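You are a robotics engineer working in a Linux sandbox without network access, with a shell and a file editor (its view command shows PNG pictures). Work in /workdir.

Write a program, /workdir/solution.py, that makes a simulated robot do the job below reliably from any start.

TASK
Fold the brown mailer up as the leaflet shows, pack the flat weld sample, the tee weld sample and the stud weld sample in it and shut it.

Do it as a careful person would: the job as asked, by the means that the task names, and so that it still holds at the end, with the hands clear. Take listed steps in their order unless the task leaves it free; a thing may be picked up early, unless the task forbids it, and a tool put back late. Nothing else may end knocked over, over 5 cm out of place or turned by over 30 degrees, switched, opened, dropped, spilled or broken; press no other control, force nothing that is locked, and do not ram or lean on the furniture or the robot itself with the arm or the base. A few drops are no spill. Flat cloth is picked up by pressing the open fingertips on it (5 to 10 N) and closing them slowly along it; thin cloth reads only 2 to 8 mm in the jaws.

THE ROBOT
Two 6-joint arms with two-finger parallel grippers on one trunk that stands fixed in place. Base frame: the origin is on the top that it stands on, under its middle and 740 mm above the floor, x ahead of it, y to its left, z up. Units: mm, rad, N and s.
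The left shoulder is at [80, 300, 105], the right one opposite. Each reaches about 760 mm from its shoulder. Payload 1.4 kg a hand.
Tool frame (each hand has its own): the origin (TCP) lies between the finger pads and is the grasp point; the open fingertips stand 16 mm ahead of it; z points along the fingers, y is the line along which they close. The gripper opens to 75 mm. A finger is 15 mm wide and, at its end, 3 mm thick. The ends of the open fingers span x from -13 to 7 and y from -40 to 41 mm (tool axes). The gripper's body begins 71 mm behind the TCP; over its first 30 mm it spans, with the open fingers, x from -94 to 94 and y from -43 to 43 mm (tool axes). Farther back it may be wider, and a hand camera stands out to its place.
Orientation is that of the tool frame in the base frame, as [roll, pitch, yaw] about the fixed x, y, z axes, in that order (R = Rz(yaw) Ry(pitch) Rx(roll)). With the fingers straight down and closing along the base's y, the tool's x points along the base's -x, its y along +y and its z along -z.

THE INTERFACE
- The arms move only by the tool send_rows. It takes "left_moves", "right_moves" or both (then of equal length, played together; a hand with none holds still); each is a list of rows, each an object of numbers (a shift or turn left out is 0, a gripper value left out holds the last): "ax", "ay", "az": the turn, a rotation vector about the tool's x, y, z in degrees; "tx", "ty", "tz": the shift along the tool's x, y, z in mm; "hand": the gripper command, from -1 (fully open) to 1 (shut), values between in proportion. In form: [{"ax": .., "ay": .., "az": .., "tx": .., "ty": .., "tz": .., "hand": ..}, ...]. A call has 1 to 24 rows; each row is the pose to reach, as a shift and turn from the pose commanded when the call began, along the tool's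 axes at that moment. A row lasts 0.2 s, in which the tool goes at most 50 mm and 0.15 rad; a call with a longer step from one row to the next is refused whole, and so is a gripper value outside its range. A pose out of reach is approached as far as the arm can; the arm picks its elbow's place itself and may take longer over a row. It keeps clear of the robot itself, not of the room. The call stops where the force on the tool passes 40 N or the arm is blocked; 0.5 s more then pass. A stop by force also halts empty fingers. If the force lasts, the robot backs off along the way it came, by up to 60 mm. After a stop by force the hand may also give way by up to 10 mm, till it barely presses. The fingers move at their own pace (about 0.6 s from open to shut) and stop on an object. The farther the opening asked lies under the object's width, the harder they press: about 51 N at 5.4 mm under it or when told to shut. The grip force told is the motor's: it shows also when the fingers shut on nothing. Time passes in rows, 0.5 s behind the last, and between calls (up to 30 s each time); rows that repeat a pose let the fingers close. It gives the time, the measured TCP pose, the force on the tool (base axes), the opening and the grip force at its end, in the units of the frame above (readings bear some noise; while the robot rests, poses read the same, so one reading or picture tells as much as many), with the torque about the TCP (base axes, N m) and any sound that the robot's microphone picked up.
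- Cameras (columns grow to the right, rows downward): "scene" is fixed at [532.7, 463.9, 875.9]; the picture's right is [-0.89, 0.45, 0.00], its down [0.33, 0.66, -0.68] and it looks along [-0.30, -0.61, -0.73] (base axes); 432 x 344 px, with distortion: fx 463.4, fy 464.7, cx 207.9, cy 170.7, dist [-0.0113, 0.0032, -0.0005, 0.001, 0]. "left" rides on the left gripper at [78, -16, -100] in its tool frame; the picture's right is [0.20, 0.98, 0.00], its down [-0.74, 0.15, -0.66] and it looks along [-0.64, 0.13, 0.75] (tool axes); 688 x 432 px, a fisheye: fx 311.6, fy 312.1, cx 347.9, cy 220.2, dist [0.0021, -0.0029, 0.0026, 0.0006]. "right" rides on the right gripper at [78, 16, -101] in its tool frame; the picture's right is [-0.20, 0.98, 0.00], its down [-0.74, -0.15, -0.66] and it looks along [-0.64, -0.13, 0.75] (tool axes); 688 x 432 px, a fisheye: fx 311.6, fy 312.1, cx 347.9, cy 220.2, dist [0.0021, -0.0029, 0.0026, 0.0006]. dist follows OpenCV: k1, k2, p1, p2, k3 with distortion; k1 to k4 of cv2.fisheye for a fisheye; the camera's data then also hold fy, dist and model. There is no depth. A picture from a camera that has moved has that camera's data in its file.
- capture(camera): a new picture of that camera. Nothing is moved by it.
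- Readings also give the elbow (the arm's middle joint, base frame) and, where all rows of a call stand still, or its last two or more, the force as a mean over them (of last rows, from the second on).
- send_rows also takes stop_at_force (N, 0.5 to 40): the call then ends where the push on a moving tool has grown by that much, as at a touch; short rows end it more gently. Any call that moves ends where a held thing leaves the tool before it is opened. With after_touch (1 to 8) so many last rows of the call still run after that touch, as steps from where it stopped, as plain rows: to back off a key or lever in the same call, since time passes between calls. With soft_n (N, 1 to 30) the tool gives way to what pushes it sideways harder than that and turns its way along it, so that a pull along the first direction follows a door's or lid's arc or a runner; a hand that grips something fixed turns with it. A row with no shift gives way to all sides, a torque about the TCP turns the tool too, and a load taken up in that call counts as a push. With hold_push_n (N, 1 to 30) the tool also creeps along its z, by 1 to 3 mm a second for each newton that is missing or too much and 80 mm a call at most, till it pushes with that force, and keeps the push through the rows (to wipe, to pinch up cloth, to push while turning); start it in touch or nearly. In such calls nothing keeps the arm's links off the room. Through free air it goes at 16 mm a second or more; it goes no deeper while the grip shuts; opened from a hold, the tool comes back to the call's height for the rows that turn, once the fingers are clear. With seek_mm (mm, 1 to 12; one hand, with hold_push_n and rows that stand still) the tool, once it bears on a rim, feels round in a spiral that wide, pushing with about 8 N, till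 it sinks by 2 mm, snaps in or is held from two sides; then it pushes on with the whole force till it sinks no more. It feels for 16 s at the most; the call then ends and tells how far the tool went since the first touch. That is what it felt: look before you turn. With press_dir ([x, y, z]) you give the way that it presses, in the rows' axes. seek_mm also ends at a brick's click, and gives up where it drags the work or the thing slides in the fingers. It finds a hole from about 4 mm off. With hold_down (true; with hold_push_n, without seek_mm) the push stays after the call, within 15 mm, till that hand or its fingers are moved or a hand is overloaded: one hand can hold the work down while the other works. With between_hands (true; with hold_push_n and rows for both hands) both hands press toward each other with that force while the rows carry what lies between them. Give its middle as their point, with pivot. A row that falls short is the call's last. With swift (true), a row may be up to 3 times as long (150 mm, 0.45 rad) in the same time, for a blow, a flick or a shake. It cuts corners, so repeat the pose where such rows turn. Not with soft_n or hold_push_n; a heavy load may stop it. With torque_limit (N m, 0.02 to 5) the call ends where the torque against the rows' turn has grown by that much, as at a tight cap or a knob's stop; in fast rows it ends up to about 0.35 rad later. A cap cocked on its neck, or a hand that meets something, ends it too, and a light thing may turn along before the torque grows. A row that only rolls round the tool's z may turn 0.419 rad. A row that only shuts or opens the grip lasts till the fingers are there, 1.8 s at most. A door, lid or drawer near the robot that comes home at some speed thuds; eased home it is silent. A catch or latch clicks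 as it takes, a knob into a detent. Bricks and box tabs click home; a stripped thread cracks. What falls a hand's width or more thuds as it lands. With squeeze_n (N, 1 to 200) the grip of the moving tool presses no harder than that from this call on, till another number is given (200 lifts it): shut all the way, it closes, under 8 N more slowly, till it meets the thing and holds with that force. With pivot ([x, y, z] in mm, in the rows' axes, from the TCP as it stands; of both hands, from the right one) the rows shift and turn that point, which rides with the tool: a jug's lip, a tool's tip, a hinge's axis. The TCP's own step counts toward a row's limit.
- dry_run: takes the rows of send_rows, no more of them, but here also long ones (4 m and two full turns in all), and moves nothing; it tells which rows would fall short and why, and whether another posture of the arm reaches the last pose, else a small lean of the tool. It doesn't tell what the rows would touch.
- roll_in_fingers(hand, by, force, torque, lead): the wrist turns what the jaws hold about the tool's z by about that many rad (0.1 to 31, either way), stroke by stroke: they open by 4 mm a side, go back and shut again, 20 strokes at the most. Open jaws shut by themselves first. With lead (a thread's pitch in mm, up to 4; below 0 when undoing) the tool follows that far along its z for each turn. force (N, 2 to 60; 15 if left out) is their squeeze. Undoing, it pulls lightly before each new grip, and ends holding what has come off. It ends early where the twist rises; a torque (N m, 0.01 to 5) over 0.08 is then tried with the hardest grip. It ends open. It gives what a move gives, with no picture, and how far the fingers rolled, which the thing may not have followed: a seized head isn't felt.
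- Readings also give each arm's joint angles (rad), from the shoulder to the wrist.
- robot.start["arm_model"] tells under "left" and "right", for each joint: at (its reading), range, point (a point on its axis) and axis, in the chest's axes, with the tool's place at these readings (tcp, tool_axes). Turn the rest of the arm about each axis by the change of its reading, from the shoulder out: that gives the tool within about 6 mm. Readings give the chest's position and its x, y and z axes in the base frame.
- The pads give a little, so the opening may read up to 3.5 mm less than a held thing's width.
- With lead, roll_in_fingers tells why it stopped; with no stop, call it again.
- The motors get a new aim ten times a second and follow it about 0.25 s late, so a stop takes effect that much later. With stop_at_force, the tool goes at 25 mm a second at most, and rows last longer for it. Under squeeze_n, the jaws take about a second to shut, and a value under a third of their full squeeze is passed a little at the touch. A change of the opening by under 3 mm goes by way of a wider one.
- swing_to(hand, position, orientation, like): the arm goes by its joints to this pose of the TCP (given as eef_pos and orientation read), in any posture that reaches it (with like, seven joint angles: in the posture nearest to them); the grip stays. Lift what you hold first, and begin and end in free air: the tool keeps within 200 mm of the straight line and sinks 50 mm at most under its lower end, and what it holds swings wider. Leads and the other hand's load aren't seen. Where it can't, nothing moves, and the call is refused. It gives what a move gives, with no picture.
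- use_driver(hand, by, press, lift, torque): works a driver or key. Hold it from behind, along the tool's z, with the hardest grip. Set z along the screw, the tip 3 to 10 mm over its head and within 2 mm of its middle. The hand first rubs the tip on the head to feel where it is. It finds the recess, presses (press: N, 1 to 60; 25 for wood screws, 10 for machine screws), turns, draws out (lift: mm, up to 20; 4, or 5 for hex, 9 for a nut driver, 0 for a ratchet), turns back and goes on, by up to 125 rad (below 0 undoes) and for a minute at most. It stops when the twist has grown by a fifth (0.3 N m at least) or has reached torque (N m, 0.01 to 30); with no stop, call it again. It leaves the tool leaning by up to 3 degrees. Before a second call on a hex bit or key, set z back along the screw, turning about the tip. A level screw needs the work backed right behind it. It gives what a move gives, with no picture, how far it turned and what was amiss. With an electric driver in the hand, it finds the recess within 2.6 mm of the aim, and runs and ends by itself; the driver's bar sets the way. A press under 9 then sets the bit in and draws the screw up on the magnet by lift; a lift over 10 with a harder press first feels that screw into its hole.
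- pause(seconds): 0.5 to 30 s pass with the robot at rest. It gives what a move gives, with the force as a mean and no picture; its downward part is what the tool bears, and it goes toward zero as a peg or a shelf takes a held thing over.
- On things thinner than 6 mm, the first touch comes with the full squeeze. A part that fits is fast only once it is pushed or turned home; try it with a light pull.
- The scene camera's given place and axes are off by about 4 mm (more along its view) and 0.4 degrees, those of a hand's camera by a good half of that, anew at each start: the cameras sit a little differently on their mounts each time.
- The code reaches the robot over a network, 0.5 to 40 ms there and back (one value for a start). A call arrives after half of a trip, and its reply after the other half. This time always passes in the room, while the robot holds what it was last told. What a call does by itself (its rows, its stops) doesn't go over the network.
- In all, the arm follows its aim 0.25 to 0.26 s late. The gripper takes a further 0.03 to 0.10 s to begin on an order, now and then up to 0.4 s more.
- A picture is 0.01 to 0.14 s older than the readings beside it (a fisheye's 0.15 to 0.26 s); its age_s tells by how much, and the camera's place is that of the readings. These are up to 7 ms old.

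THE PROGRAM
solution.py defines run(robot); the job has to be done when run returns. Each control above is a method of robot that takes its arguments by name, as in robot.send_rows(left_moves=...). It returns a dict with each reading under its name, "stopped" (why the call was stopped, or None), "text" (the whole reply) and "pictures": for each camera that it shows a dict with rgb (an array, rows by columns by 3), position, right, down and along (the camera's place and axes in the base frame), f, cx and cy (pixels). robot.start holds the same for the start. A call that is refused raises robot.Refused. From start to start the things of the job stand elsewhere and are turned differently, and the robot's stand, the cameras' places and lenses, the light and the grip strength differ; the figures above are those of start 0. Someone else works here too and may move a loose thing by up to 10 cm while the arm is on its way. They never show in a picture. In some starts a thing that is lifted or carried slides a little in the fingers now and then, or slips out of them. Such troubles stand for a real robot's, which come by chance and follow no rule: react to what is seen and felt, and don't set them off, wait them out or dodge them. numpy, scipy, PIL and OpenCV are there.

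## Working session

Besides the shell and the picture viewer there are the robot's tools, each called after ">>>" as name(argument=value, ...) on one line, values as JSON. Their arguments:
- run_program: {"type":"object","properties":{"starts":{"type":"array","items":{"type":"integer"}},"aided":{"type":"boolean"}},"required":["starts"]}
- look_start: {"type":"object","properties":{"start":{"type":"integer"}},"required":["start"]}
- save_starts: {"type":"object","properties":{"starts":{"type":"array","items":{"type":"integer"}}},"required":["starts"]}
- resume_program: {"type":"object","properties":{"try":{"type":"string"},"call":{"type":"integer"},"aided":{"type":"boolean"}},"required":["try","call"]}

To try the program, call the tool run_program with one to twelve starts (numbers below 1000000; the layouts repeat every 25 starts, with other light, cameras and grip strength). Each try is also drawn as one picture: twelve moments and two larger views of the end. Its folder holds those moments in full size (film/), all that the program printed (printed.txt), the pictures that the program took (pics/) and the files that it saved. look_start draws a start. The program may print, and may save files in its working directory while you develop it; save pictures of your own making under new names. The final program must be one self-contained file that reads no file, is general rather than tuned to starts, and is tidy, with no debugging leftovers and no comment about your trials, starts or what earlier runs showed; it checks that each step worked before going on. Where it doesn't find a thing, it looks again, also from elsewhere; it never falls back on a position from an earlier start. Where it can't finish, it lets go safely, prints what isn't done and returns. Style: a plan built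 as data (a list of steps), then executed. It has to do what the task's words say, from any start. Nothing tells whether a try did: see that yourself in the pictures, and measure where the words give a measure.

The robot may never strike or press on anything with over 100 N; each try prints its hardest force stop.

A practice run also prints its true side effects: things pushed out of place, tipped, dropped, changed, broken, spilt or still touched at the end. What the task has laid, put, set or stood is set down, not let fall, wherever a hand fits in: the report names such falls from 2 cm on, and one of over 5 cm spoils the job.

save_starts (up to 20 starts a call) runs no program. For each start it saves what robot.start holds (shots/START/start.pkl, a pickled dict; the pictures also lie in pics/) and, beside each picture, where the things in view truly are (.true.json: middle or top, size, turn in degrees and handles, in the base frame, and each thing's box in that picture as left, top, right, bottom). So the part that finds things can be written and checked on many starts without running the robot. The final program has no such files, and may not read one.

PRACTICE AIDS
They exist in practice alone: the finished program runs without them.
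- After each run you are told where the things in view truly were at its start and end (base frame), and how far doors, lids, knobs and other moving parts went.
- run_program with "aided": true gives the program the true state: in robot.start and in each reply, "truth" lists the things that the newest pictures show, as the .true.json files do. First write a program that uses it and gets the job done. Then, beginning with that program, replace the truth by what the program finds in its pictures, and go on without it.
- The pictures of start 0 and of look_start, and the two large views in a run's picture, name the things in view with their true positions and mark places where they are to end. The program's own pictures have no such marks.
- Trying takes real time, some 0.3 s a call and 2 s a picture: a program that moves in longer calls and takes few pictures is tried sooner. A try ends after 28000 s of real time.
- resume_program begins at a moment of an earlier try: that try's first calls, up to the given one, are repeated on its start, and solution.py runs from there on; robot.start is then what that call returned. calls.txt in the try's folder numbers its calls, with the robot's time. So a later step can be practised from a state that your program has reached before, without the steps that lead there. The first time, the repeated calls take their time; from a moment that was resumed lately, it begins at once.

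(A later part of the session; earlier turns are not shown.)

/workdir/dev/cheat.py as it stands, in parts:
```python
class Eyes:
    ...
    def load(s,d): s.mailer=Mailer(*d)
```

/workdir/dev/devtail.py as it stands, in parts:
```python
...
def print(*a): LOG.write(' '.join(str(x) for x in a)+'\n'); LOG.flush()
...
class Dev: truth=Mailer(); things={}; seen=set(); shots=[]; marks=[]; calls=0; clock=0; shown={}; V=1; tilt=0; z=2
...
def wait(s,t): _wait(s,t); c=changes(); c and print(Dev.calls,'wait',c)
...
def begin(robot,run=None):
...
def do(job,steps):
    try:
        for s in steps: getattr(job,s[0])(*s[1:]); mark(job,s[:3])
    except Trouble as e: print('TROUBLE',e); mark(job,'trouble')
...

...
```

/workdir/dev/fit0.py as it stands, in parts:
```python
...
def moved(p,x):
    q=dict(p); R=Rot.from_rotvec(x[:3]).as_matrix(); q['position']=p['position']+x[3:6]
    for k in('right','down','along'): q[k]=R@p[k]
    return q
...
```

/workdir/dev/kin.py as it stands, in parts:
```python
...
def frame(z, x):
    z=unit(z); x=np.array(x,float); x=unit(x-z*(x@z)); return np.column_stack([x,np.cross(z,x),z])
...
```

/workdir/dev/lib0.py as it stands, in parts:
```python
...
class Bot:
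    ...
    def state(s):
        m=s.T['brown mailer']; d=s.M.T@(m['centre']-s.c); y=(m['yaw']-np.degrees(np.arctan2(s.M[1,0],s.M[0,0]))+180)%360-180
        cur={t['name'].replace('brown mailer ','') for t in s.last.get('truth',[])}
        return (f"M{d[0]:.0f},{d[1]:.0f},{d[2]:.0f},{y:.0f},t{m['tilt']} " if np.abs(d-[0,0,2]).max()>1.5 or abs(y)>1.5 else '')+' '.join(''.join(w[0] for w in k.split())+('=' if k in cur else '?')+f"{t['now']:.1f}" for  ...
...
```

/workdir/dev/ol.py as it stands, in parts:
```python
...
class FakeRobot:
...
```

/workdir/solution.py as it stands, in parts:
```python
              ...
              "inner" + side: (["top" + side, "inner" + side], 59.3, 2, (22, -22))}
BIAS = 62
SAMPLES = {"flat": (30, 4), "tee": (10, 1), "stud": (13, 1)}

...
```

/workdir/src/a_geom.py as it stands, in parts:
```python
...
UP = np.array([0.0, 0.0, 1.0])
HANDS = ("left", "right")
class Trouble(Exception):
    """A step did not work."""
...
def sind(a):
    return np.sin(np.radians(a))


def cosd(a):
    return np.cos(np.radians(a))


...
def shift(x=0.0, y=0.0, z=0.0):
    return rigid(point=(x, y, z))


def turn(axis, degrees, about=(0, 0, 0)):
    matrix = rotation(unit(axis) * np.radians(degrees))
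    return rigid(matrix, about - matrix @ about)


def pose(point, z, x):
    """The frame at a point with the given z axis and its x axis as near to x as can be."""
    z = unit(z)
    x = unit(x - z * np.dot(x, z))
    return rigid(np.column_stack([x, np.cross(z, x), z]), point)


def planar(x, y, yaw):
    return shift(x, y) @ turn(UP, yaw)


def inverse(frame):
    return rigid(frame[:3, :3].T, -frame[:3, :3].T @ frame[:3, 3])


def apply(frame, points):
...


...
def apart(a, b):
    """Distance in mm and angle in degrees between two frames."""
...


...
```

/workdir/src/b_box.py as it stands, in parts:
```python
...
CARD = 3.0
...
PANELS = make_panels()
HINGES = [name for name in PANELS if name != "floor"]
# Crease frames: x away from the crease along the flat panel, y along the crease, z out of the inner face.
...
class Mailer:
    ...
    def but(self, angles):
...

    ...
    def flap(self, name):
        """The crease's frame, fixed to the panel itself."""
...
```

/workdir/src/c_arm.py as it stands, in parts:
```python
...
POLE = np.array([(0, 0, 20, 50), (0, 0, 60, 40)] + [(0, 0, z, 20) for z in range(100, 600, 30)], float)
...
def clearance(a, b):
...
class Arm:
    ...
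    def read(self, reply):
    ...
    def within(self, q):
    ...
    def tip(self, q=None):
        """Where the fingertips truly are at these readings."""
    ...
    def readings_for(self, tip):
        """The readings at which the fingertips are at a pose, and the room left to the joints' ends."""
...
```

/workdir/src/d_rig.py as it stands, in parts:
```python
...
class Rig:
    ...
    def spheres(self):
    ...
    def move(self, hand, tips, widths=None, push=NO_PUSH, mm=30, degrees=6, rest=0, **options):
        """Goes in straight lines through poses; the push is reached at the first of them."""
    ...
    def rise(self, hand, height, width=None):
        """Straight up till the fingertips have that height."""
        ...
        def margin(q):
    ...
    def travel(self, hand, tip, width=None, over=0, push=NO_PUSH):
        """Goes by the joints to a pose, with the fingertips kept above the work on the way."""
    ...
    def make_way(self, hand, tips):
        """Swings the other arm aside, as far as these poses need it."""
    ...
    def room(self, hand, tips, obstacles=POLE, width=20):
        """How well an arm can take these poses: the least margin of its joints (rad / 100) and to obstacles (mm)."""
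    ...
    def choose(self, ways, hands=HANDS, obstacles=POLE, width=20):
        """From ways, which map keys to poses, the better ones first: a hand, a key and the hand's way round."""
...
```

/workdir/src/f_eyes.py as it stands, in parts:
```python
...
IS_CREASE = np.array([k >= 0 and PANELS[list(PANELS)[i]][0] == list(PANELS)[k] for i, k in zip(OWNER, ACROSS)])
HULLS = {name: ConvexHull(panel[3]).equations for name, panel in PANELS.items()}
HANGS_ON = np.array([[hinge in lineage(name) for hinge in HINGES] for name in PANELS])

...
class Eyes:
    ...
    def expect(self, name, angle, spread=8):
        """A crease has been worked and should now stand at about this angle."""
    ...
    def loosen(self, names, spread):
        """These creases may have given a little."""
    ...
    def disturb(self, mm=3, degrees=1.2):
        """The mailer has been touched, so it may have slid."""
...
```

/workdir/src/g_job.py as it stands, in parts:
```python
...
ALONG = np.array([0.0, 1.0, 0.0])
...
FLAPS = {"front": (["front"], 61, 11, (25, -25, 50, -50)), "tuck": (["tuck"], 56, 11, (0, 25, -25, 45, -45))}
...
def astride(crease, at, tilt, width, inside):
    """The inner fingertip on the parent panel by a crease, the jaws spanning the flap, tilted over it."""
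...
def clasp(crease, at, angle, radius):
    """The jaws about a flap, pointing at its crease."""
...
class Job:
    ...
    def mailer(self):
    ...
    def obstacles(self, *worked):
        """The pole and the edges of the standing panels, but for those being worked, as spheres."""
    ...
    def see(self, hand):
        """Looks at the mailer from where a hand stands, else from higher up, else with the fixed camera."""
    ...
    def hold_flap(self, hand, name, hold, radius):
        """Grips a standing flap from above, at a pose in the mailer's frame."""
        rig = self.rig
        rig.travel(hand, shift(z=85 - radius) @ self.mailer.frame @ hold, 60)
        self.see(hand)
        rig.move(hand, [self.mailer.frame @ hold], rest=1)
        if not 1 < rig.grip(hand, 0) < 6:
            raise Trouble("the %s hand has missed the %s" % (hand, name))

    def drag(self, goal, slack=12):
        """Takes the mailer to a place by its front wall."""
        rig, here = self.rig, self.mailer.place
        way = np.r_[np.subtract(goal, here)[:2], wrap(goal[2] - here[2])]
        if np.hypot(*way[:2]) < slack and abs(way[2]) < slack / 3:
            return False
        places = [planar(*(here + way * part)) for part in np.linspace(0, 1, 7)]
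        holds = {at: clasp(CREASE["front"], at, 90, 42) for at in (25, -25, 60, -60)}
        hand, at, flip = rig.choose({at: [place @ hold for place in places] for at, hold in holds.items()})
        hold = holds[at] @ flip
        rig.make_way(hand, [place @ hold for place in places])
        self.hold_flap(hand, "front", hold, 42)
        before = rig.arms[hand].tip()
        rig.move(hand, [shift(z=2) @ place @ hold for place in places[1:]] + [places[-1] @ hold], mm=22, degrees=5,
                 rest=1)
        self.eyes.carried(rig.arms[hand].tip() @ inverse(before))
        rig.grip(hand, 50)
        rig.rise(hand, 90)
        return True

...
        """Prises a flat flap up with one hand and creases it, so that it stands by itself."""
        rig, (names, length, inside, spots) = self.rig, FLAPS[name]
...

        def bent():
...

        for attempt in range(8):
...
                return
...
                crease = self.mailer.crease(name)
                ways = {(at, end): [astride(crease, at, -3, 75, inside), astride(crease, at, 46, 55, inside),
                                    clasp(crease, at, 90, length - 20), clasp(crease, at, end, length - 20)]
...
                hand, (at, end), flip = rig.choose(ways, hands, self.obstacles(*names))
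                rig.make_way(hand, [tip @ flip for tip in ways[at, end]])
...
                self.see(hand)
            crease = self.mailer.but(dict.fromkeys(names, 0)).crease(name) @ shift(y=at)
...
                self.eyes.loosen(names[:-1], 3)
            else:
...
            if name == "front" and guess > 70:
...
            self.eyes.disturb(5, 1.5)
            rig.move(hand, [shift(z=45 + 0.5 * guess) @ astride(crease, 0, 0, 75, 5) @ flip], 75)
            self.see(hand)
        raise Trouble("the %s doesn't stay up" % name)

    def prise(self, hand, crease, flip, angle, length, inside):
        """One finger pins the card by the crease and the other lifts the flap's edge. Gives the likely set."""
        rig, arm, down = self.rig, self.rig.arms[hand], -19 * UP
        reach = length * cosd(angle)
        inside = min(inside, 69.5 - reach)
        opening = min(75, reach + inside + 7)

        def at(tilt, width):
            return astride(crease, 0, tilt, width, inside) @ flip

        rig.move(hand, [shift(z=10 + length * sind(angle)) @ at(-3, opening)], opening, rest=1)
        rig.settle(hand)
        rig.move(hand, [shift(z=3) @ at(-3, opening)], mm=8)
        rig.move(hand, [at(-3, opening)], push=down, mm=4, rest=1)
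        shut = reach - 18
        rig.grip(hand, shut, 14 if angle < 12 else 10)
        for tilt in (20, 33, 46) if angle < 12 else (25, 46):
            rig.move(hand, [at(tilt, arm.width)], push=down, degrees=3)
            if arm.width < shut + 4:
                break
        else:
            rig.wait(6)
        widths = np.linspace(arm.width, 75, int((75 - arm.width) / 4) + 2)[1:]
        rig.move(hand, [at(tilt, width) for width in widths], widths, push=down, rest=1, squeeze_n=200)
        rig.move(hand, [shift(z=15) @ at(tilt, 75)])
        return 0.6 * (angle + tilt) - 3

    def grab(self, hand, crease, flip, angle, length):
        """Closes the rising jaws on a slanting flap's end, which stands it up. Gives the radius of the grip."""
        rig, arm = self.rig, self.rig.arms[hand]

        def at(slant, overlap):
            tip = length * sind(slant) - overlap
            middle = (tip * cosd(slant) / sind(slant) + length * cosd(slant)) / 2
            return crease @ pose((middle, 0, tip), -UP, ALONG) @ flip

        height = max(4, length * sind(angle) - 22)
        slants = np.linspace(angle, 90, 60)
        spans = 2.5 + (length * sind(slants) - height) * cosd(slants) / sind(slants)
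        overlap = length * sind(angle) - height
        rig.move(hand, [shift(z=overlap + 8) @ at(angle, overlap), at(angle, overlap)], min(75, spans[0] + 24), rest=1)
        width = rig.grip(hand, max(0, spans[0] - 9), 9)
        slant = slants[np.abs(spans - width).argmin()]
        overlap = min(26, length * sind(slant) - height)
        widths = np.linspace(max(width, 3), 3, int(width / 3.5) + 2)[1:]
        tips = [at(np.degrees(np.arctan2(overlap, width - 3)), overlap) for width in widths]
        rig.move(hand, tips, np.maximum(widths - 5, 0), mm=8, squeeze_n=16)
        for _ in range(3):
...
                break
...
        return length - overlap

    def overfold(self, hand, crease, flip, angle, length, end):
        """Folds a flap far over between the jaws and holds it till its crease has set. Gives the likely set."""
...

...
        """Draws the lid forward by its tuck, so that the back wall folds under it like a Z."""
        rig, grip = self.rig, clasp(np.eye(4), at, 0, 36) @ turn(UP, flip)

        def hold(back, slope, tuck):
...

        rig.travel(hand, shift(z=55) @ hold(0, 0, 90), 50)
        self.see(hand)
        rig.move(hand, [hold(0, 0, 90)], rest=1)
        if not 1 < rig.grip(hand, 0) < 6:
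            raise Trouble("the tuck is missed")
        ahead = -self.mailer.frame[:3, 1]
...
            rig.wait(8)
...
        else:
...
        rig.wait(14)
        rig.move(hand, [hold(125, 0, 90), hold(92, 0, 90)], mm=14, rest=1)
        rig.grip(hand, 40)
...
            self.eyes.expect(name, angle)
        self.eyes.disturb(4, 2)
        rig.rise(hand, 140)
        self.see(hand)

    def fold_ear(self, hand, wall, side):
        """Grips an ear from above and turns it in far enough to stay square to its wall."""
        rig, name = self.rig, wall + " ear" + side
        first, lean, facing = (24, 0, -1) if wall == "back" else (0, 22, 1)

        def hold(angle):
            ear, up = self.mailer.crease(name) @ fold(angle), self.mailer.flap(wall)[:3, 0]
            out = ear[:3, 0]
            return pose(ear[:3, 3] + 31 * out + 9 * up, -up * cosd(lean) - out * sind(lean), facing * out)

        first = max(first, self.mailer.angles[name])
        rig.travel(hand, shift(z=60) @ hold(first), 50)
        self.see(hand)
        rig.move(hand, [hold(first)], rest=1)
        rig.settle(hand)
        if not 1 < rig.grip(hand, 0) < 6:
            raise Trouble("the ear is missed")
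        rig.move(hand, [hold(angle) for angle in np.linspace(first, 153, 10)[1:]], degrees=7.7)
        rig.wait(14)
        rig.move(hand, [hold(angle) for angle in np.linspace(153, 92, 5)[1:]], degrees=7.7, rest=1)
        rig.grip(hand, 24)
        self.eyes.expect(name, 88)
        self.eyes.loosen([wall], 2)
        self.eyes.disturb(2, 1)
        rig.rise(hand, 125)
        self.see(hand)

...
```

```bash
cd /workdir
python3 - <<'E'
p='/workdir/src/g_job.py'; s=open(p).read()
a=s.index('    def raise_flap('); b=s.index('    def prise(')
s=s[:a]+'''    def raise_flap(self, name, wanted, place=None, hands=HANDS):
        """Prises a flat flap up with one hand and creases it, so that it stands by itself."""
        rig, (names, length, inside, spots) = self.rig, FLAPS[name]
        ends, hand = (151, 143, 132, 120) if wanted > 32 else (90,), None

        def bent():
            return sum(self.mailer.angles[n] for n in names)

        for attempt in range(8):
            if bent() > wanted:
                return
            if place and self.drag(place, 22) or not hand:
                crease = self.mailer.crease(name)
                ways = {(at, end): [astride(crease, at, -3, 75, inside), astride(crease, at, 46, 55, inside),
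                                    clasp(crease, at, 90, length - 20), clasp(crease, at, end, length - 20)]
                        for end in ends if end > wanted + 55 for at in spots}
                hand, (at, end), flip = rig.choose(ways, hands, self.obstacles(*names))
                rig.make_way(hand, [tip @ flip for tip in ways[at, end]])
                rig.travel(hand, shift(z=70) @ astride(crease, at, 0, 75, 10) @ flip, 75)
                self.see(hand)
            crease = self.mailer.but(dict.fromkeys(names, 0)).crease(name) @ shift(y=at)
            if bent() < 32:
                guess = self.prise(hand, crease, flip, bent(), length, inside)
                self.eyes.loosen(names[:-1], 3)
            else:
                guess = self.overfold(hand, crease, flip, bent(), length, end)
            self.eyes.expect(name, guess, 8 if guess < 60 else 14)
            if name == "front" and guess > 70:
                for ear in ("front ear+", "front ear-"):
                    self.eyes.expect(ear, -12, 5)
            self.eyes.disturb(5, 1.5)
            rig.move(hand, [shift(z=45 + 0.5 * guess) @ astride(crease, 0, 0, 75, 5) @ flip], 75)
            self.see(hand)
        raise Trouble("the %s doesn't stay up" % name)

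'''+s[b:]
s=s.replace('''abs(way[2]) < slack / 3:
            return
''','''abs(way[2]) < slack / 3:
            return False
''').replace('''        rig.grip(hand, 50)
        rig.rise(hand, 90)
''','''        rig.grip(hand, 50)
        rig.rise(hand, 90)
        return True
''')
s=s.replace('''        rig.grip(hand, 0)
        return length - overlap''','''        for _ in range(3):
            if not 3.4 < rig.grip(hand, 0) < 12:
                break
            rig.move(hand, [shift(z=3) @ arm.goal], rest=1)
            overlap -= 3
        return length - overlap''')
a=s.index('    def fold_back('); b=s.index('    def fold_ear(')
s=s[:a]+'''    def fold_back(self, hand, at, flip, lift=40, flap="tuck"):
        """Draws the lid forward by its tuck, so that the back wall folds under it like a Z."""
        rig, grip = self.rig, clasp(np.eye(4), at, 0, 36) @ turn(UP, flip)

        def hold(back, slope, tuck):
            return self.mailer.but({"back": back, "lid": slope - back, flap: tuck}).flap(flap) @ grip

        rig.travel(hand, shift(z=55) @ hold(0, 0, 90), 50)
        self.see(hand)
        rig.move(hand, [hold(0, 0, 90)], rest=1)
        if not 1 < rig.grip(hand, 0) < 6:
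            raise Trouble("the tuck is missed")
        ahead = -self.mailer.frame[:3, 1]
        if flap == "tuck":
            rig.move(hand, [hold(a, a, 90 - 0.8 * a) for a in np.linspace(0, lift, 5)[1:]], push=-5 * ahead, mm=15)
            rig.wait(8)
            rig.move(hand, [hold(a, a, 90 - 0.8 * a) for a in np.linspace(lift, 0, 4)[1:3]], push=-2 * ahead, mm=15)
            rig.move(hand, [hold(12, -5, 75)], mm=10, rest=1)
            rig.move(hand, [hold(25, -12, 80)], push=2 * ahead, mm=5, rest=1)
            ways = (45, -20, 90), (65, -22, 90), (90, -14, 90), (115, -6, 90), (135, -2, 90), (150, 0, 90)
        else:
            ways = [(a, -3, 90) for a in (15, 30, 50, 70, 90, 110, 130, 148)]
        for way in ways:
            rig.move(hand, [hold(*way)], push=2 * ahead, mm=10, rest=1)
            if apart(rig.arms[hand].tip(), rig.arms[hand].goal)[0] > 35:
                raise Trouble("the back wall doesn't fold")
        rig.wait(14)
        rig.move(hand, [hold(125, 0, 90), hold(92, 0, 90)], mm=14, rest=1)
        rig.grip(hand, 40)
        for name, angle in (("back", 88), ("lid", -88), (flap, 85), ("back ear+", -10), ("back ear-", -10)):
            self.eyes.expect(name, angle)
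        self.eyes.disturb(4, 2)
        rig.rise(hand, 140)
        self.see(hand)

'''+s[b:]
s=s.replace("BIAS = 62\n","")
open(p,'w').write(s)
p='/workdir/dev/devtail.py'; s=open(p).read()
s+='''
def which(robot): 
    S=[pickle.load(open('/workdir/shots/%d/start.pkl'%n,'rb')) for n in range(25)]
    return min(range(25),key=lambda n:sum(np.abs(np.subtract(S[n][k],robot.start[k])).sum() for k in('left_eef_pos','right_eef_pos')))
'''
open(p,'w').write(s)
E
cat > /tmp/t12.py <<'E'
exec(open('/workdir/dev/ol.py').read())
job=Job(FakeRobot(3)); rig=job.rig; e=job.eyes
def setm(place,ang):
    e.state[:3]=place
    for k in HINGES: e.expect(k,ang.get(k,0))
def post(h,t,w): a=rig.arms[h]; return a.spheres(a.within(a.readings_for(t)[0]),w)
for place in((260,80,160),(285,88,143),(275,85,152)):
  setm(place,dict(front=88,tuck=88)); m=job.mailer
  P=post('left',m.frame@planar(-10,-26,-90)@pose((0,0,3),-UP,ALONG),0)
  for flap,at in(('tuck',-20),('tuck',-45),('wing+',0),('wing-',0)):
    for flip in(0,180):
        g=clasp(np.eye(4),at,0,36)@turn(UP,flip)
        W=((0,0,90),(40,40,58),(55,55,46),(12,-5,75),(45,-22,88),(90,-14,90),(120,-5,90),(150,0,90)) if flap=='tuck' else [(a,0,90) for a in(0,50,90,120,148)]
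        tips=[m.but({"back":b,"lid":s-b,flap:t}).flap(flap)@g for b,s,t in W]
        print(place,flap,at,flip,[round(rig.room('right',[t],np.vstack([POLE,P]),3)) for t in tips])
E
python3 /tmp/t12.py
```

```text
(260, 80, 160) tuck -20 0 [51, -2, -21, 44, 51, 54, 45, 20]
(260, 80, 160) tuck -20 180 [52, -1, -22, 51, 54, 54, 7, -34]
(260, 80, 160) tuck -45 0 [51, -2, -21, 45, 52, 54, 45, 35]
(260, 80, 160) tuck -45 180 [52, -1, -22, 46, 54, 54, 13, -21]
(260, 80, 160) wing+ 0 0 [52, 24, -9, -24, -11]
(260, 80, 160) wing+ 0 180 [-99, -99, -99, -99, -99]
(260, 80, 160) wing- 0 0 [-99, -99, -99, -99, -99]
(260, 80, 160) wing- 0 180 [-4, -3, -23, -42, -38]
(285, 88, 143) tuck -20 0 [38, -3, -99, 13, 19, 45, 27, 4]
(285, 88, 143) tuck -20 180 [41, -2, -24, 37, 38, 42, 11, -24]
(285, 88, 143) tuck -45 0 [13, -4, -99, -16, -9, 23, 36, 12]
(285, 88, 143) tuck -45 180 [31, -3, -25, 14, 15, 32, 15, -18]
(285, 88, 143) wing+ 0 0 [46, 0, -37, -35, -48]
(285, 88, 143) wing+ 0 180 [-99, -99, -99, -99, -99]
(285, 88, 143) wing- 0 0 [-99, -99, -99, -99, -99]
(285, 88, 143) wing- 0 180 [-1, -24, -44, -51, -49]
(275, 85, 152) tuck -20 0 [53, -2, -24, 53, 54, 54, 40, 12]
(275, 85, 152) tuck -20 180 [53, -2, -24, 54, 54, 54, 6, -32]
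(275, 85, 152) tuck -45 0 [41, -3, -25, 25, 26, 42, 43, 23]
(275, 85, 152) tuck -45 180 [43, -2, -24, 54, 48, 50, 18, -15]
(275, 85, 152) wing+ 0 0 [50, 15, -26, -33, -29]
(275, 85, 152) wing+ 0 180 [-99, -99, -99, -99, -99]
(275, 85, 152) wing- 0 0 [-99, -99, -99, -99, -99]
(275, 85, 152) wing- 0 180 [0, -14, -33, -43, -43]
```

```bash
cd /workdir; cat > /tmp/e1.py <<'E'
def run(robot):
    job=begin(robot); Dev.V=1; st=which(robot)
    S=[('find_mailer',),('survey','right'),('survey','left')]
    D=(285,88,143)
    S+=[('raise_flap','front',80),('raise_flap','tuck',80,D),('drag',(260,80,160)),('pin','left',10,-26,-90,0),('fold_back','right',-45,0,35 if st==15 else 47)]
    S+=[('unpin','left'),('drag',(265,0,90)),('pin','right',-178,0,0,36),('fold_ear','left','back','+'),('fold_ear','left','front','+'),('unpin','right'),
      ('pin','left',178,0,0,36),('fold_ear','right','back','-'),('fold_ear','right','front','-'),
      ('raise_flap','inner-',32,None,['right']),('hoist','right','-',-22,180),('roll_in','right','-'),('unpin','left')]
    do(job,S)
E
dev/mk2 < /tmp/e1.py; dev/fake2 19
```

```text
2 ('find_mailer',) t=0 pics=1 {'gap': 999, 'pole': 999, 'table': 999, 'short': 0}
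8 ('survey', 'right') t=14 pics=5 {'gap': 71, 'pole': 24, 'table': 113, 'short': 0}
13 ('survey', 'left') t=28 pics=9 {'gap': 90, 'pole': 73, 'table': 112, 'short': 0}
44 ('raise_flap', 'front', 80) t=91 pics=13 {'gap': 219, 'pole': 87, 'table': -4, 'short': 0}
83 ('raise_flap', 'tuck', 80) t=163 pics=18 {'gap': 84, 'pole': 57, 'table': -7, 'short': 0}
90 ('drag', (260, 80, 160)) t=172 pics=19 {'gap': 143, 'pole': 74, 'table': 75, 'short': 0}
94 ('pin', 'left', 10) t=176 pics=20 {'gap': 363, 'pole': 170, 'table': 24, 'short': 0}
113 ('fold_back', 'right', -45) t=225 pics=22 {'gap': 21, 'pole': 55, 'table': 68, 'short': 0}
115 ('unpin', 'left') t=228 pics=22 {'gap': 62, 'pole': 170, 'table': 29, 'short': 0}
123 ('drag', (265, 0, 90)) t=243 pics=23 {'gap': 23, 'pole': 71, 'table': 75, 'short': 0}
129 ('pin', 'right', -178) t=252 pics=24 {'gap': 159, 'pole': 170, 'table': 25, 'short': 0}
137 ('fold_ear', 'left', 'back') t=279 pics=26 {'gap': 51, 'pole': 138, 'table': 74, 'short': 0}
146 ('fold_ear', 'left', 'front') t=309 pics=28 {'gap': 56, 'pole': 140, 'table': 69, 'short': 0}
148 ('unpin', 'right') t=312 pics=28 {'gap': 121, 'pole': 201, 'table': 29, 'short': 0}
152 ('pin', 'left', 178) t=317 pics=29 {'gap': 137, 'pole': 166, 'table': 25, 'short': 0}
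160 ('fold_ear', 'right', 'back') t=344 pics=31 {'gap': 51, 'pole': 138, 'table': 74, 'short': 0}
169 ('fold_ear', 'right', 'front') t=374 pics=33 {'gap': 56, 'pole': 140, 'table': 69, 'short': 0}
190 ('raise_flap', 'inner-', 32) t=408 pics=36 {'gap': 71, 'pole': 169, 'table': -17, 'short': 0}
202 ('hoist', 'right', '-') t=430 pics=38 {'gap': 91, 'pole': 136, 'table': 46, 'short': 0}
210 ('roll_in', 'right', '-') t=446 pics=39 {'gap': 107, 'pole': 162, 'table': 48, 'short': 0}
212 ('unpin', 'left') t=449 pics=39 {'gap': 114, 'pole': 201, 'table': 29, 'short': 0}
```

>>> run_program(starts=[15,19], aided=true)

```text
start 15: the program ran to its end; ended at 308 s after 177 calls; force stops 0; side effects: post box is still touched; post box flap is still touched; picture: runs/032_start15/film.png
truly, at the start (base frame, mm): brown mailer middle [292.0, 229.0, 2.0], turned 105.0 degrees; flat weld sample middle [313.0, 585.0, 9.0], turned 17.0 degrees; brown mailer inside top [288.0, 228.0, 3.0], turned 105.0 degrees; tee weld sample middle [203.0, 625.0, 9.0], turned -74.0 degrees; stud weld sample middle [-4.0, 506.0, 11.0], turned -16.0 degrees; brown mailer front wall middle [371.0, 251.0, 2.0], turned to 0.0 degrees (shut 90.0, open 0.0); brown mailer right front ear middle [342.0, 354.0, 2.0], turned to -0.0 degrees (shut 90.0, open 0.0); brown mailer right outer wall middle [261.0, 344.0, 2.0], turned to -0.0 degrees (shut 90.0, open 0.0); brown mailer left front ear middle [398.0, 147.0, 2.0], turned to -0.0 degrees (shut 90.0, open 0.0); brown mailer right wall top middle [252.0, 377.0, 2.0], turned to -0.0 degrees (shut 90.0, open 0.0); brown mailer right inner wall middle [243.0, 408.0, 2.0], turned to -0.0 degrees (shut 90.0, open 0.0); brown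 mailer left outer wall middle [324.0, 114.0, 2.0], turned to -0.0 degrees (shut 90.0, open 0.0); brown mailer back wall middle [213.0, 207.0, 2.0], turned to -0.0 degrees (shut 90.0, open 0.0); brown mailer right back ear middle [186.0, 312.0, 2.0], turned to 0.0 degrees (shut 90.0, open 0.0); brown mailer left wall top middle [333.0, 82.0, 2.0], turned to -0.0 degrees (shut 90.0, open 0.0); brown mailer left back ear middle [243.0, 104.0, 2.0], turned to 0.0 degrees (shut 90.0, open 0.0)
truly, at the end (base frame, mm): brown mailer middle [261.0, 79.0, 2.0], turned 159.0 degrees; flat weld sample middle [313.0, 585.0, 9.0], turned 17.0 degrees; brown mailer inside top [260.0, 75.0, 3.0], turned 159.0 degrees; tee weld sample middle [203.0, 625.0, 9.0], turned -74.0 degrees; brown mailer front wall middle [280.0, 128.0, 32.0], turned to 88.5 degrees (shut 90.0, open 0.0); brown mailer tuck flap middle [183.0, -124.0, 30.0], turned to 78.8 degrees (shut 90.0, open 0.0); brown mailer lid middle [203.0, -72.0, 5.0], turned to -4.9 degrees (shut 90.0, open 0.0); brown mailer right lid wing middle [110.0, -37.0, 5.0], turned to 1.3 degrees (shut 90.0, open 0.0); brown mailer right front ear middle [182.0, 171.0, 30.0], turned to -13.1 degrees (shut 90.0, open 0.0); brown mailer back wall middle [232.0, 3.0, 4.0], turned to 3.8 degrees (shut 90.0, open 0.0); brown mailer right outer wall middle [150.0, 122.0, 2.0], turned to 0.5 degrees (shut 90.0, open 0.0); brown mailer left front ear middle [382.0, 94.0, 30.0], turned to -13.1 degrees (shut 90.0, open 0.0); brown mailer left outer wall middle [372.0, 36.0, 2.0], turned to 0.1 degrees (shut 90.0, open 0.0); brown mailer right back ear middle [132.0, 43.0, 4.0], turned to 1.3 degrees (shut 90.0, open 0.0); brown mailer right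 wall top middle [119.0, 134.0, 2.0], turned to 0.5 degrees (shut 90.0, open 0.0); brown mailer left back ear middle [333.0, -35.0, 4.0], turned to 0.5 degrees (shut 90.0, open 0.0)
truly, parts that move: brown mailer front wall turns from 90 (shut) to 0 (open) degrees: 0 at the start, 0 to 148.3 on the way, 88.5 at the end; brown mailer right front ear turns from 90 (shut) to 0 (open) degrees: -0 at the start, -27.8 to -0 on the way, -13.1 at the end; brown mailer right outer wall turns from 90 (shut) to 0 (open) degrees: -0 at the start, -0 to 2.4 on the way, 0.5 at the end; brown mailer left front ear turns from 90 (shut) to 0 (open) degrees: -0 at the start, -27.8 to -0 on the way, -13.1 at the end; brown mailer right wall top turns from 90 (shut) to 0 (open) degrees: -0 at the start, -0.1 to 0.7 on the way, 0.5 at the end; brown mailer right inner wall turns from 90 (shut) to 0 (open) degrees: -0 at the start, -0.1 to 0.5 on the way, 0.4 at the end; brown mailer left outer wall turns from 90 (shut) to 0 (open) degrees: -0 at the start, -0 to 0.8 on the way, 0.1 at the end; brown mailer back wall turns from 90 (shut) to 0 (open) degrees: -0 at the start, -0.2 to 29.6 on the way, 3.8 at the end

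start 19: the program ran to its end; ended at 299 s after 162 calls; force stops 0; side effects: post box is still touched; post box flap is still touched; picture: runs/032_start19/film.png
truly, at the start (base frame, mm): brown mailer middle [250.0, 147.0, 2.0], turned 122.0 degrees; flat weld sample middle [106.0, 469.0, 9.0], turned 4.0 degrees; brown mailer inside top [247.0, 145.0, 3.0], turned 122.0 degrees; tee weld sample middle [166.0, 587.0, 9.0], turned -103.0 degrees; stud weld sample middle [343.0, 540.0, 11.0], turned -14.0 degrees; brown mailer front wall middle [320.0, 190.0, 2.0], turned to 0.0 degrees (shut 90.0, open 0.0); brown mailer right front ear middle [262.0, 281.0, 2.0], turned to -0.0 degrees (shut 90.0, open 0.0); brown mailer left front ear middle [375.0, 97.0, 2.0], turned to -0.0 degrees (shut 90.0, open 0.0); brown mailer right outer wall middle [188.0, 248.0, 2.0], turned to -0.0 degrees (shut 90.0, open 0.0); brown mailer right wall top middle [170.0, 277.0, 2.0], turned to -0.0 degrees (shut 90.0, open 0.0); brown mailer right inner wall middle [153.0, 305.0, 2.0], turned to -0.0 degrees (shut 90.0, open 0.0); brown mailer left outer wall middle [312.0, 45.0, 2.0], turned to -0.0 degrees (shut 90.0, open 0.0); brown mailer left wall top middle [330.0, 17.0, 2.0], turned to -0.0 degrees (shut 90.0, open 0.0); brown mailer left inner wall middle [347.0, -12.0, 2.0], turned to -0.0 degrees (shut 90.0, open 0.0); brown mailer back wall middle [180.0, 104.0, 2.0], turned to -0.0 degrees (shut 90.0, open 0.0); brown mailer right back ear middle [125.0, 196.0, 2.0], turned to 0.0 degrees (shut 90.0, open 0.0)
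truly, at the end (base frame, mm): brown mailer middle [263.0, 89.0, 2.0], turned 159.0 degrees; flat weld sample middle [106.0, 469.0, 9.0], turned 4.0 degrees; brown mailer inside top [262.0, 85.0, 3.0], turned 159.0 degrees; tee weld sample middle [166.0, 587.0, 9.0], turned -103.0 degrees; stud weld sample middle [343.0, 540.0, 11.0], turned -14.0 degrees; brown mailer front wall middle [282.0, 138.0, 32.0], turned to 88.2 degrees (shut 90.0, open 0.0); brown mailer tuck flap middle [185.0, -114.0, 30.0], turned to 78.9 degrees (shut 90.0, open 0.0); brown mailer lid middle [205.0, -63.0, 4.0], turned to -4.5 degrees (shut 90.0, open 0.0); brown mailer right lid wing middle [112.0, -27.0, 5.0], turned to 1.3 degrees (shut 90.0, open 0.0); brown mailer right front ear middle [184.0, 181.0, 30.0], turned to -12.7 degrees (shut 90.0, open 0.0); brown mailer back wall middle [234.0, 12.0, 3.0], turned to 3.5 degrees (shut 90.0, open 0.0); brown mailer right outer wall middle [152.0, 132.0, 2.0], turned to 0.2 degrees (shut 90.0, open 0.0); brown mailer left front ear middle [384.0, 104.0, 30.0], turned to -12.7 degrees (shut 90.0, open 0.0); brown mailer left outer wall middle [374.0, 46.0, 2.0], turned to 0.5 degrees (shut 90.0, open 0.0); brown mailer right back ear middle [134.0, 53.0, 4.0], turned to 1.3 degrees (shut 90.0, open 0.0); brown mailer right wall top middle [121.0, 144.0, 2.0], turned to 0.2 degrees (shut 90.0, open 0.0)
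truly, parts that move: brown mailer front wall turns from 90 (shut) to 0 (open) degrees: 0 at the start, 0 to 147.9 on the way, 88.2 at the end; brown mailer right front ear turns from 90 (shut) to 0 (open) degrees: -0 at the start, -27.4 to -0 on the way, -12.7 at the end; brown mailer left front ear turns from 90 (shut) to 0 (open) degrees: -0 at the start, -27.4 to -0 on the way, -12.7 at the end; brown mailer right outer wall turns from 90 (shut) to 0 (open) degrees: -0 at the start, -0 to 2.1 on the way, 0.2 at the end; brown mailer right wall top turns from 90 (shut) to 0 (open) degrees: -0 at the start, -0.1 to 0.2 on the way, 0.2 at the end; brown mailer right inner wall turns from 90 (shut) to 0 (open) degrees: -0 at the start, -0.1 to 0.1 on the way, 0.1 at the end; brown mailer left outer wall turns from 90 (shut) to 0 (open) degrees: -0 at the start, -0 to 0.5 on the way, 0.5 at the end; brown mailer left wall top turns from 90 (shut) to 0 (open) degrees: -0 at the start, -0.2 to 0.1 on the way, 0 at the end
```

```bash
cd /workdir; for s in 15 19; do grep -A22 "'pin'" runs/032_start$s/log.txt | sed 's/  */ /g' | cut -c1-150; done; grep -h "==" runs/032_start{15,19}/log.txt
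```

```text
== 164 ('pin', 'left', 10) t=280
168 look r 263/306 d -2,1,0 
171 r 47,178,129 e 1,2,-2 F -1,4,-6 w2.0 back=29 lid=8 tuck=59 
173 r 47,206,70 e 0,3,0 F 1,-6,1 w2.0 back=12 lid=0 tuck=80 
174 r 47,221,39 e 0,3,-1 F -3,-4,2 w2.0 back=4 lid=-4 tuck=71 
176 r 47,199,44 e -2,20,-7 F 0,11,-2 w2.0 tuck=77 
TROUBLE the back wall doesn't fold
== 177 trouble t=308
== 149 ('pin', 'left', 10) t=270
153 look r 272/306 d 0,-1,0 
156 r 43,156,154 e 1,6,-2 F -2,6,-6 w2.0 back=41 lid=8 tuck=44 
158 r 46,205,81 e 1,2,0 F 2,-6,1 w2.0 back=16 lid=0 tuck=78 
159 r 46,223,39 e 0,2,-1 F -1,-2,3 w2.0 back=4 lid=-4 tuck=71 
161 r 46,201,44 e -1,20,-8 F 2,12,-3 w2.0 tuck=77 
162 r 46,184,53 e -2,34,-13 F 5,10,-1 w2.1 tuck=79 
TROUBLE the back wall doesn't fold
== 162 trouble t=299
== 2 ('find_mailer',) t=1
== 16 ('survey', 'right') t=21
== 29 ('survey', 'left') t=39
== 81 ('raise_flap', 'front', 80) t=141
== 148 ('raise_flap', 'tuck', 80) t=261
== 157 ('drag', (260, 80, 160)) t=273
== 164 ('pin', 'left', 10) t=280
== 177 trouble t=308
== 2 ('find_mailer',) t=1
== 16 ('survey', 'right') t=20
== 29 ('survey', 'left') t=40
== 80 ('raise_flap', 'front', 80) t=146
== 132 ('raise_flap', 'tuck', 80) t=250
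== 141 ('drag', (260, 80, 160)) t=262
== 149 ('pin', 'left', 10) t=270
== 162 trouble t=299
```

```bash
cd /workdir
python3 - <<'E'
p='/workdir/src/b_box.py'; s=open(p).read()
s=s.replace('''HINGES = [name''','''HULLS = {name: ConvexHull(panel[3]).equations for name, panel in PANELS.items()}
HINGES = [name''')
s+='''
    def distances(self, spheres):
        """How far spheres (x, y, z, radius) stay from each panel."""
        out = {}
        for name, frame in self.moved.items():
            flat = apply(inverse(frame), spheres[:, :3])
            beside = (flat[:, :2] @ HULLS[name][:, :2].T + HULLS[name][:, 2]).max(1).clip(0)
            out[name] = (np.hypot(beside, flat[:, 2] - CARD / 2) - spheres[:, 3]).min() - CARD / 2
        return out
'''
open(p,'w').write(s)
p='/workdir/src/f_eyes.py'; s=open(p).read()
s=s.replace("HULLS = {name: ConvexHull(panel[3]).equations for name, panel in PANELS.items()}\n","")
open(p,'w').write(s)
E
cat > dev/geo.py <<'E'
exec(open('/workdir/dev/ol.py').read())
job=Job(FakeRobot(3)); rig=job.rig; e=job.eyes
SH=lambda n:n.replace('front ear','fe').replace('back ear','be')
def setm(place,ang):
    e.state[:3]=place
    for k in HINGES: e.expect(k,ang.get(k,0))
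    return job.mailer
def post(h,t,w): a=rig.arms[h]; return a.spheres(a.within(a.readings_for(t)[0]),w)
def chk(h,t,w,m,skip=(),oth=None,short=False):
    a=rig.arms[h]; q,room=a.readings_for(t); j=np.minimum(q-a.range[:,0],a.range[:,1]-q); S=a.spheres(a.within(q),w)
    D={k:v for k,v in m.distances(S).items() if k not in skip}; k=min(D,key=D.get)
    o=clearance(S,oth) if oth is not None else 99
    if short: return min(100*room+4,a.margin(a.within(q),POLE,w),D[k],o-10)
    return 'J%d%+d own%d %s%d'%(j.argmin()+1,np.degrees(room),a.margin(a.within(q),POLE,w),SH(k),D[k])+(' gap%d'%o if oth is not None else '')
E
cat > /tmp/t13.py <<'E'
exec(open('/workdir/dev/geo.py').read())
A={'front':88,'front ear+':88,'front ear-':88,'back ear+':90,'back ear-':90,'inner+':38,'inner-':38}
def earhold(m,name,el,r=30,y=-4,lean=0):
    sg=1 if name[-1]=='+' else -1
    f=m.flap(name); out,up=f[:3,0],m.flap('back')[:3,0]
    return pose(f[:3,3]+r*out+y*up,-up*cosd(el)-out*sind(el),-out)
for place in((265,0,90),(240,0,90),(240,-30,90),(240,30,90),(240,0,80),(240,0,100)):
  print(place)
  for el in(25,32):
    print('  ',el,[chk('right',earhold(m,'back ear-',el,30,6),3,m,('back ear-',)) for m in (setm(place,dict(A,back=b)) for b in(0,45,90))])
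E
python3 /tmp/t13.py
```

```text
(265, 0, 90)
   25 ['J6+11 own-31 tuck-8', 'J4+28 own63 tuck-8', 'J4+7 own63 tuck-9']
   32 ['J6+21 own-12 tuck8', 'J4+28 own63 tuck8', 'J4+1 own63 front-5']
(240, 0, 90)
   25 ['J6-1 own-31 tuck-8', 'J4+28 own61 tuck-8', 'J4+10 own63 tuck-9']
   32 ['J6+10 own-36 tuck8', 'J4+28 own63 tuck8', 'J4+5 own63 front-6']
(240, -30, 90)
   25 ['J6-5 own-4 tuck-4', 'J4+28 own63 tuck-8', 'J4+11 own63 tuck-9']
   32 ['J6+7 own-12 tuck8', 'J4+28 own63 tuck8', 'J4+6 own63 front-6']
(240, 30, 90)
   25 ['J6+1 own-46 tuck-8', 'J4+28 own43 tuck-8', 'J4+9 own63 tuck-9']
   32 ['J6+12 own-39 tuck8', 'J4+28 own53 tuck8', 'J4+3 own63 front-5']
(240, 0, 80)
   25 ['J6-17 own-43 wing-15', 'J4+28 own34 tuck-8', 'J4+15 own63 tuck-9']
   32 ['J6-7 own-49 tuck11', 'J4+28 own45 tuck8', 'J4+11 own63 front-6']
(240, 0, 100)
   25 ['J5+23 own-7 tuck-8', 'J4+28 own63 tuck-8', 'J4+5 own63 tuck-10']
   32 ['J3+28 own-1 tuck8', 'J4+28 own63 tuck8', 'J4+0 own63 front-5']
```

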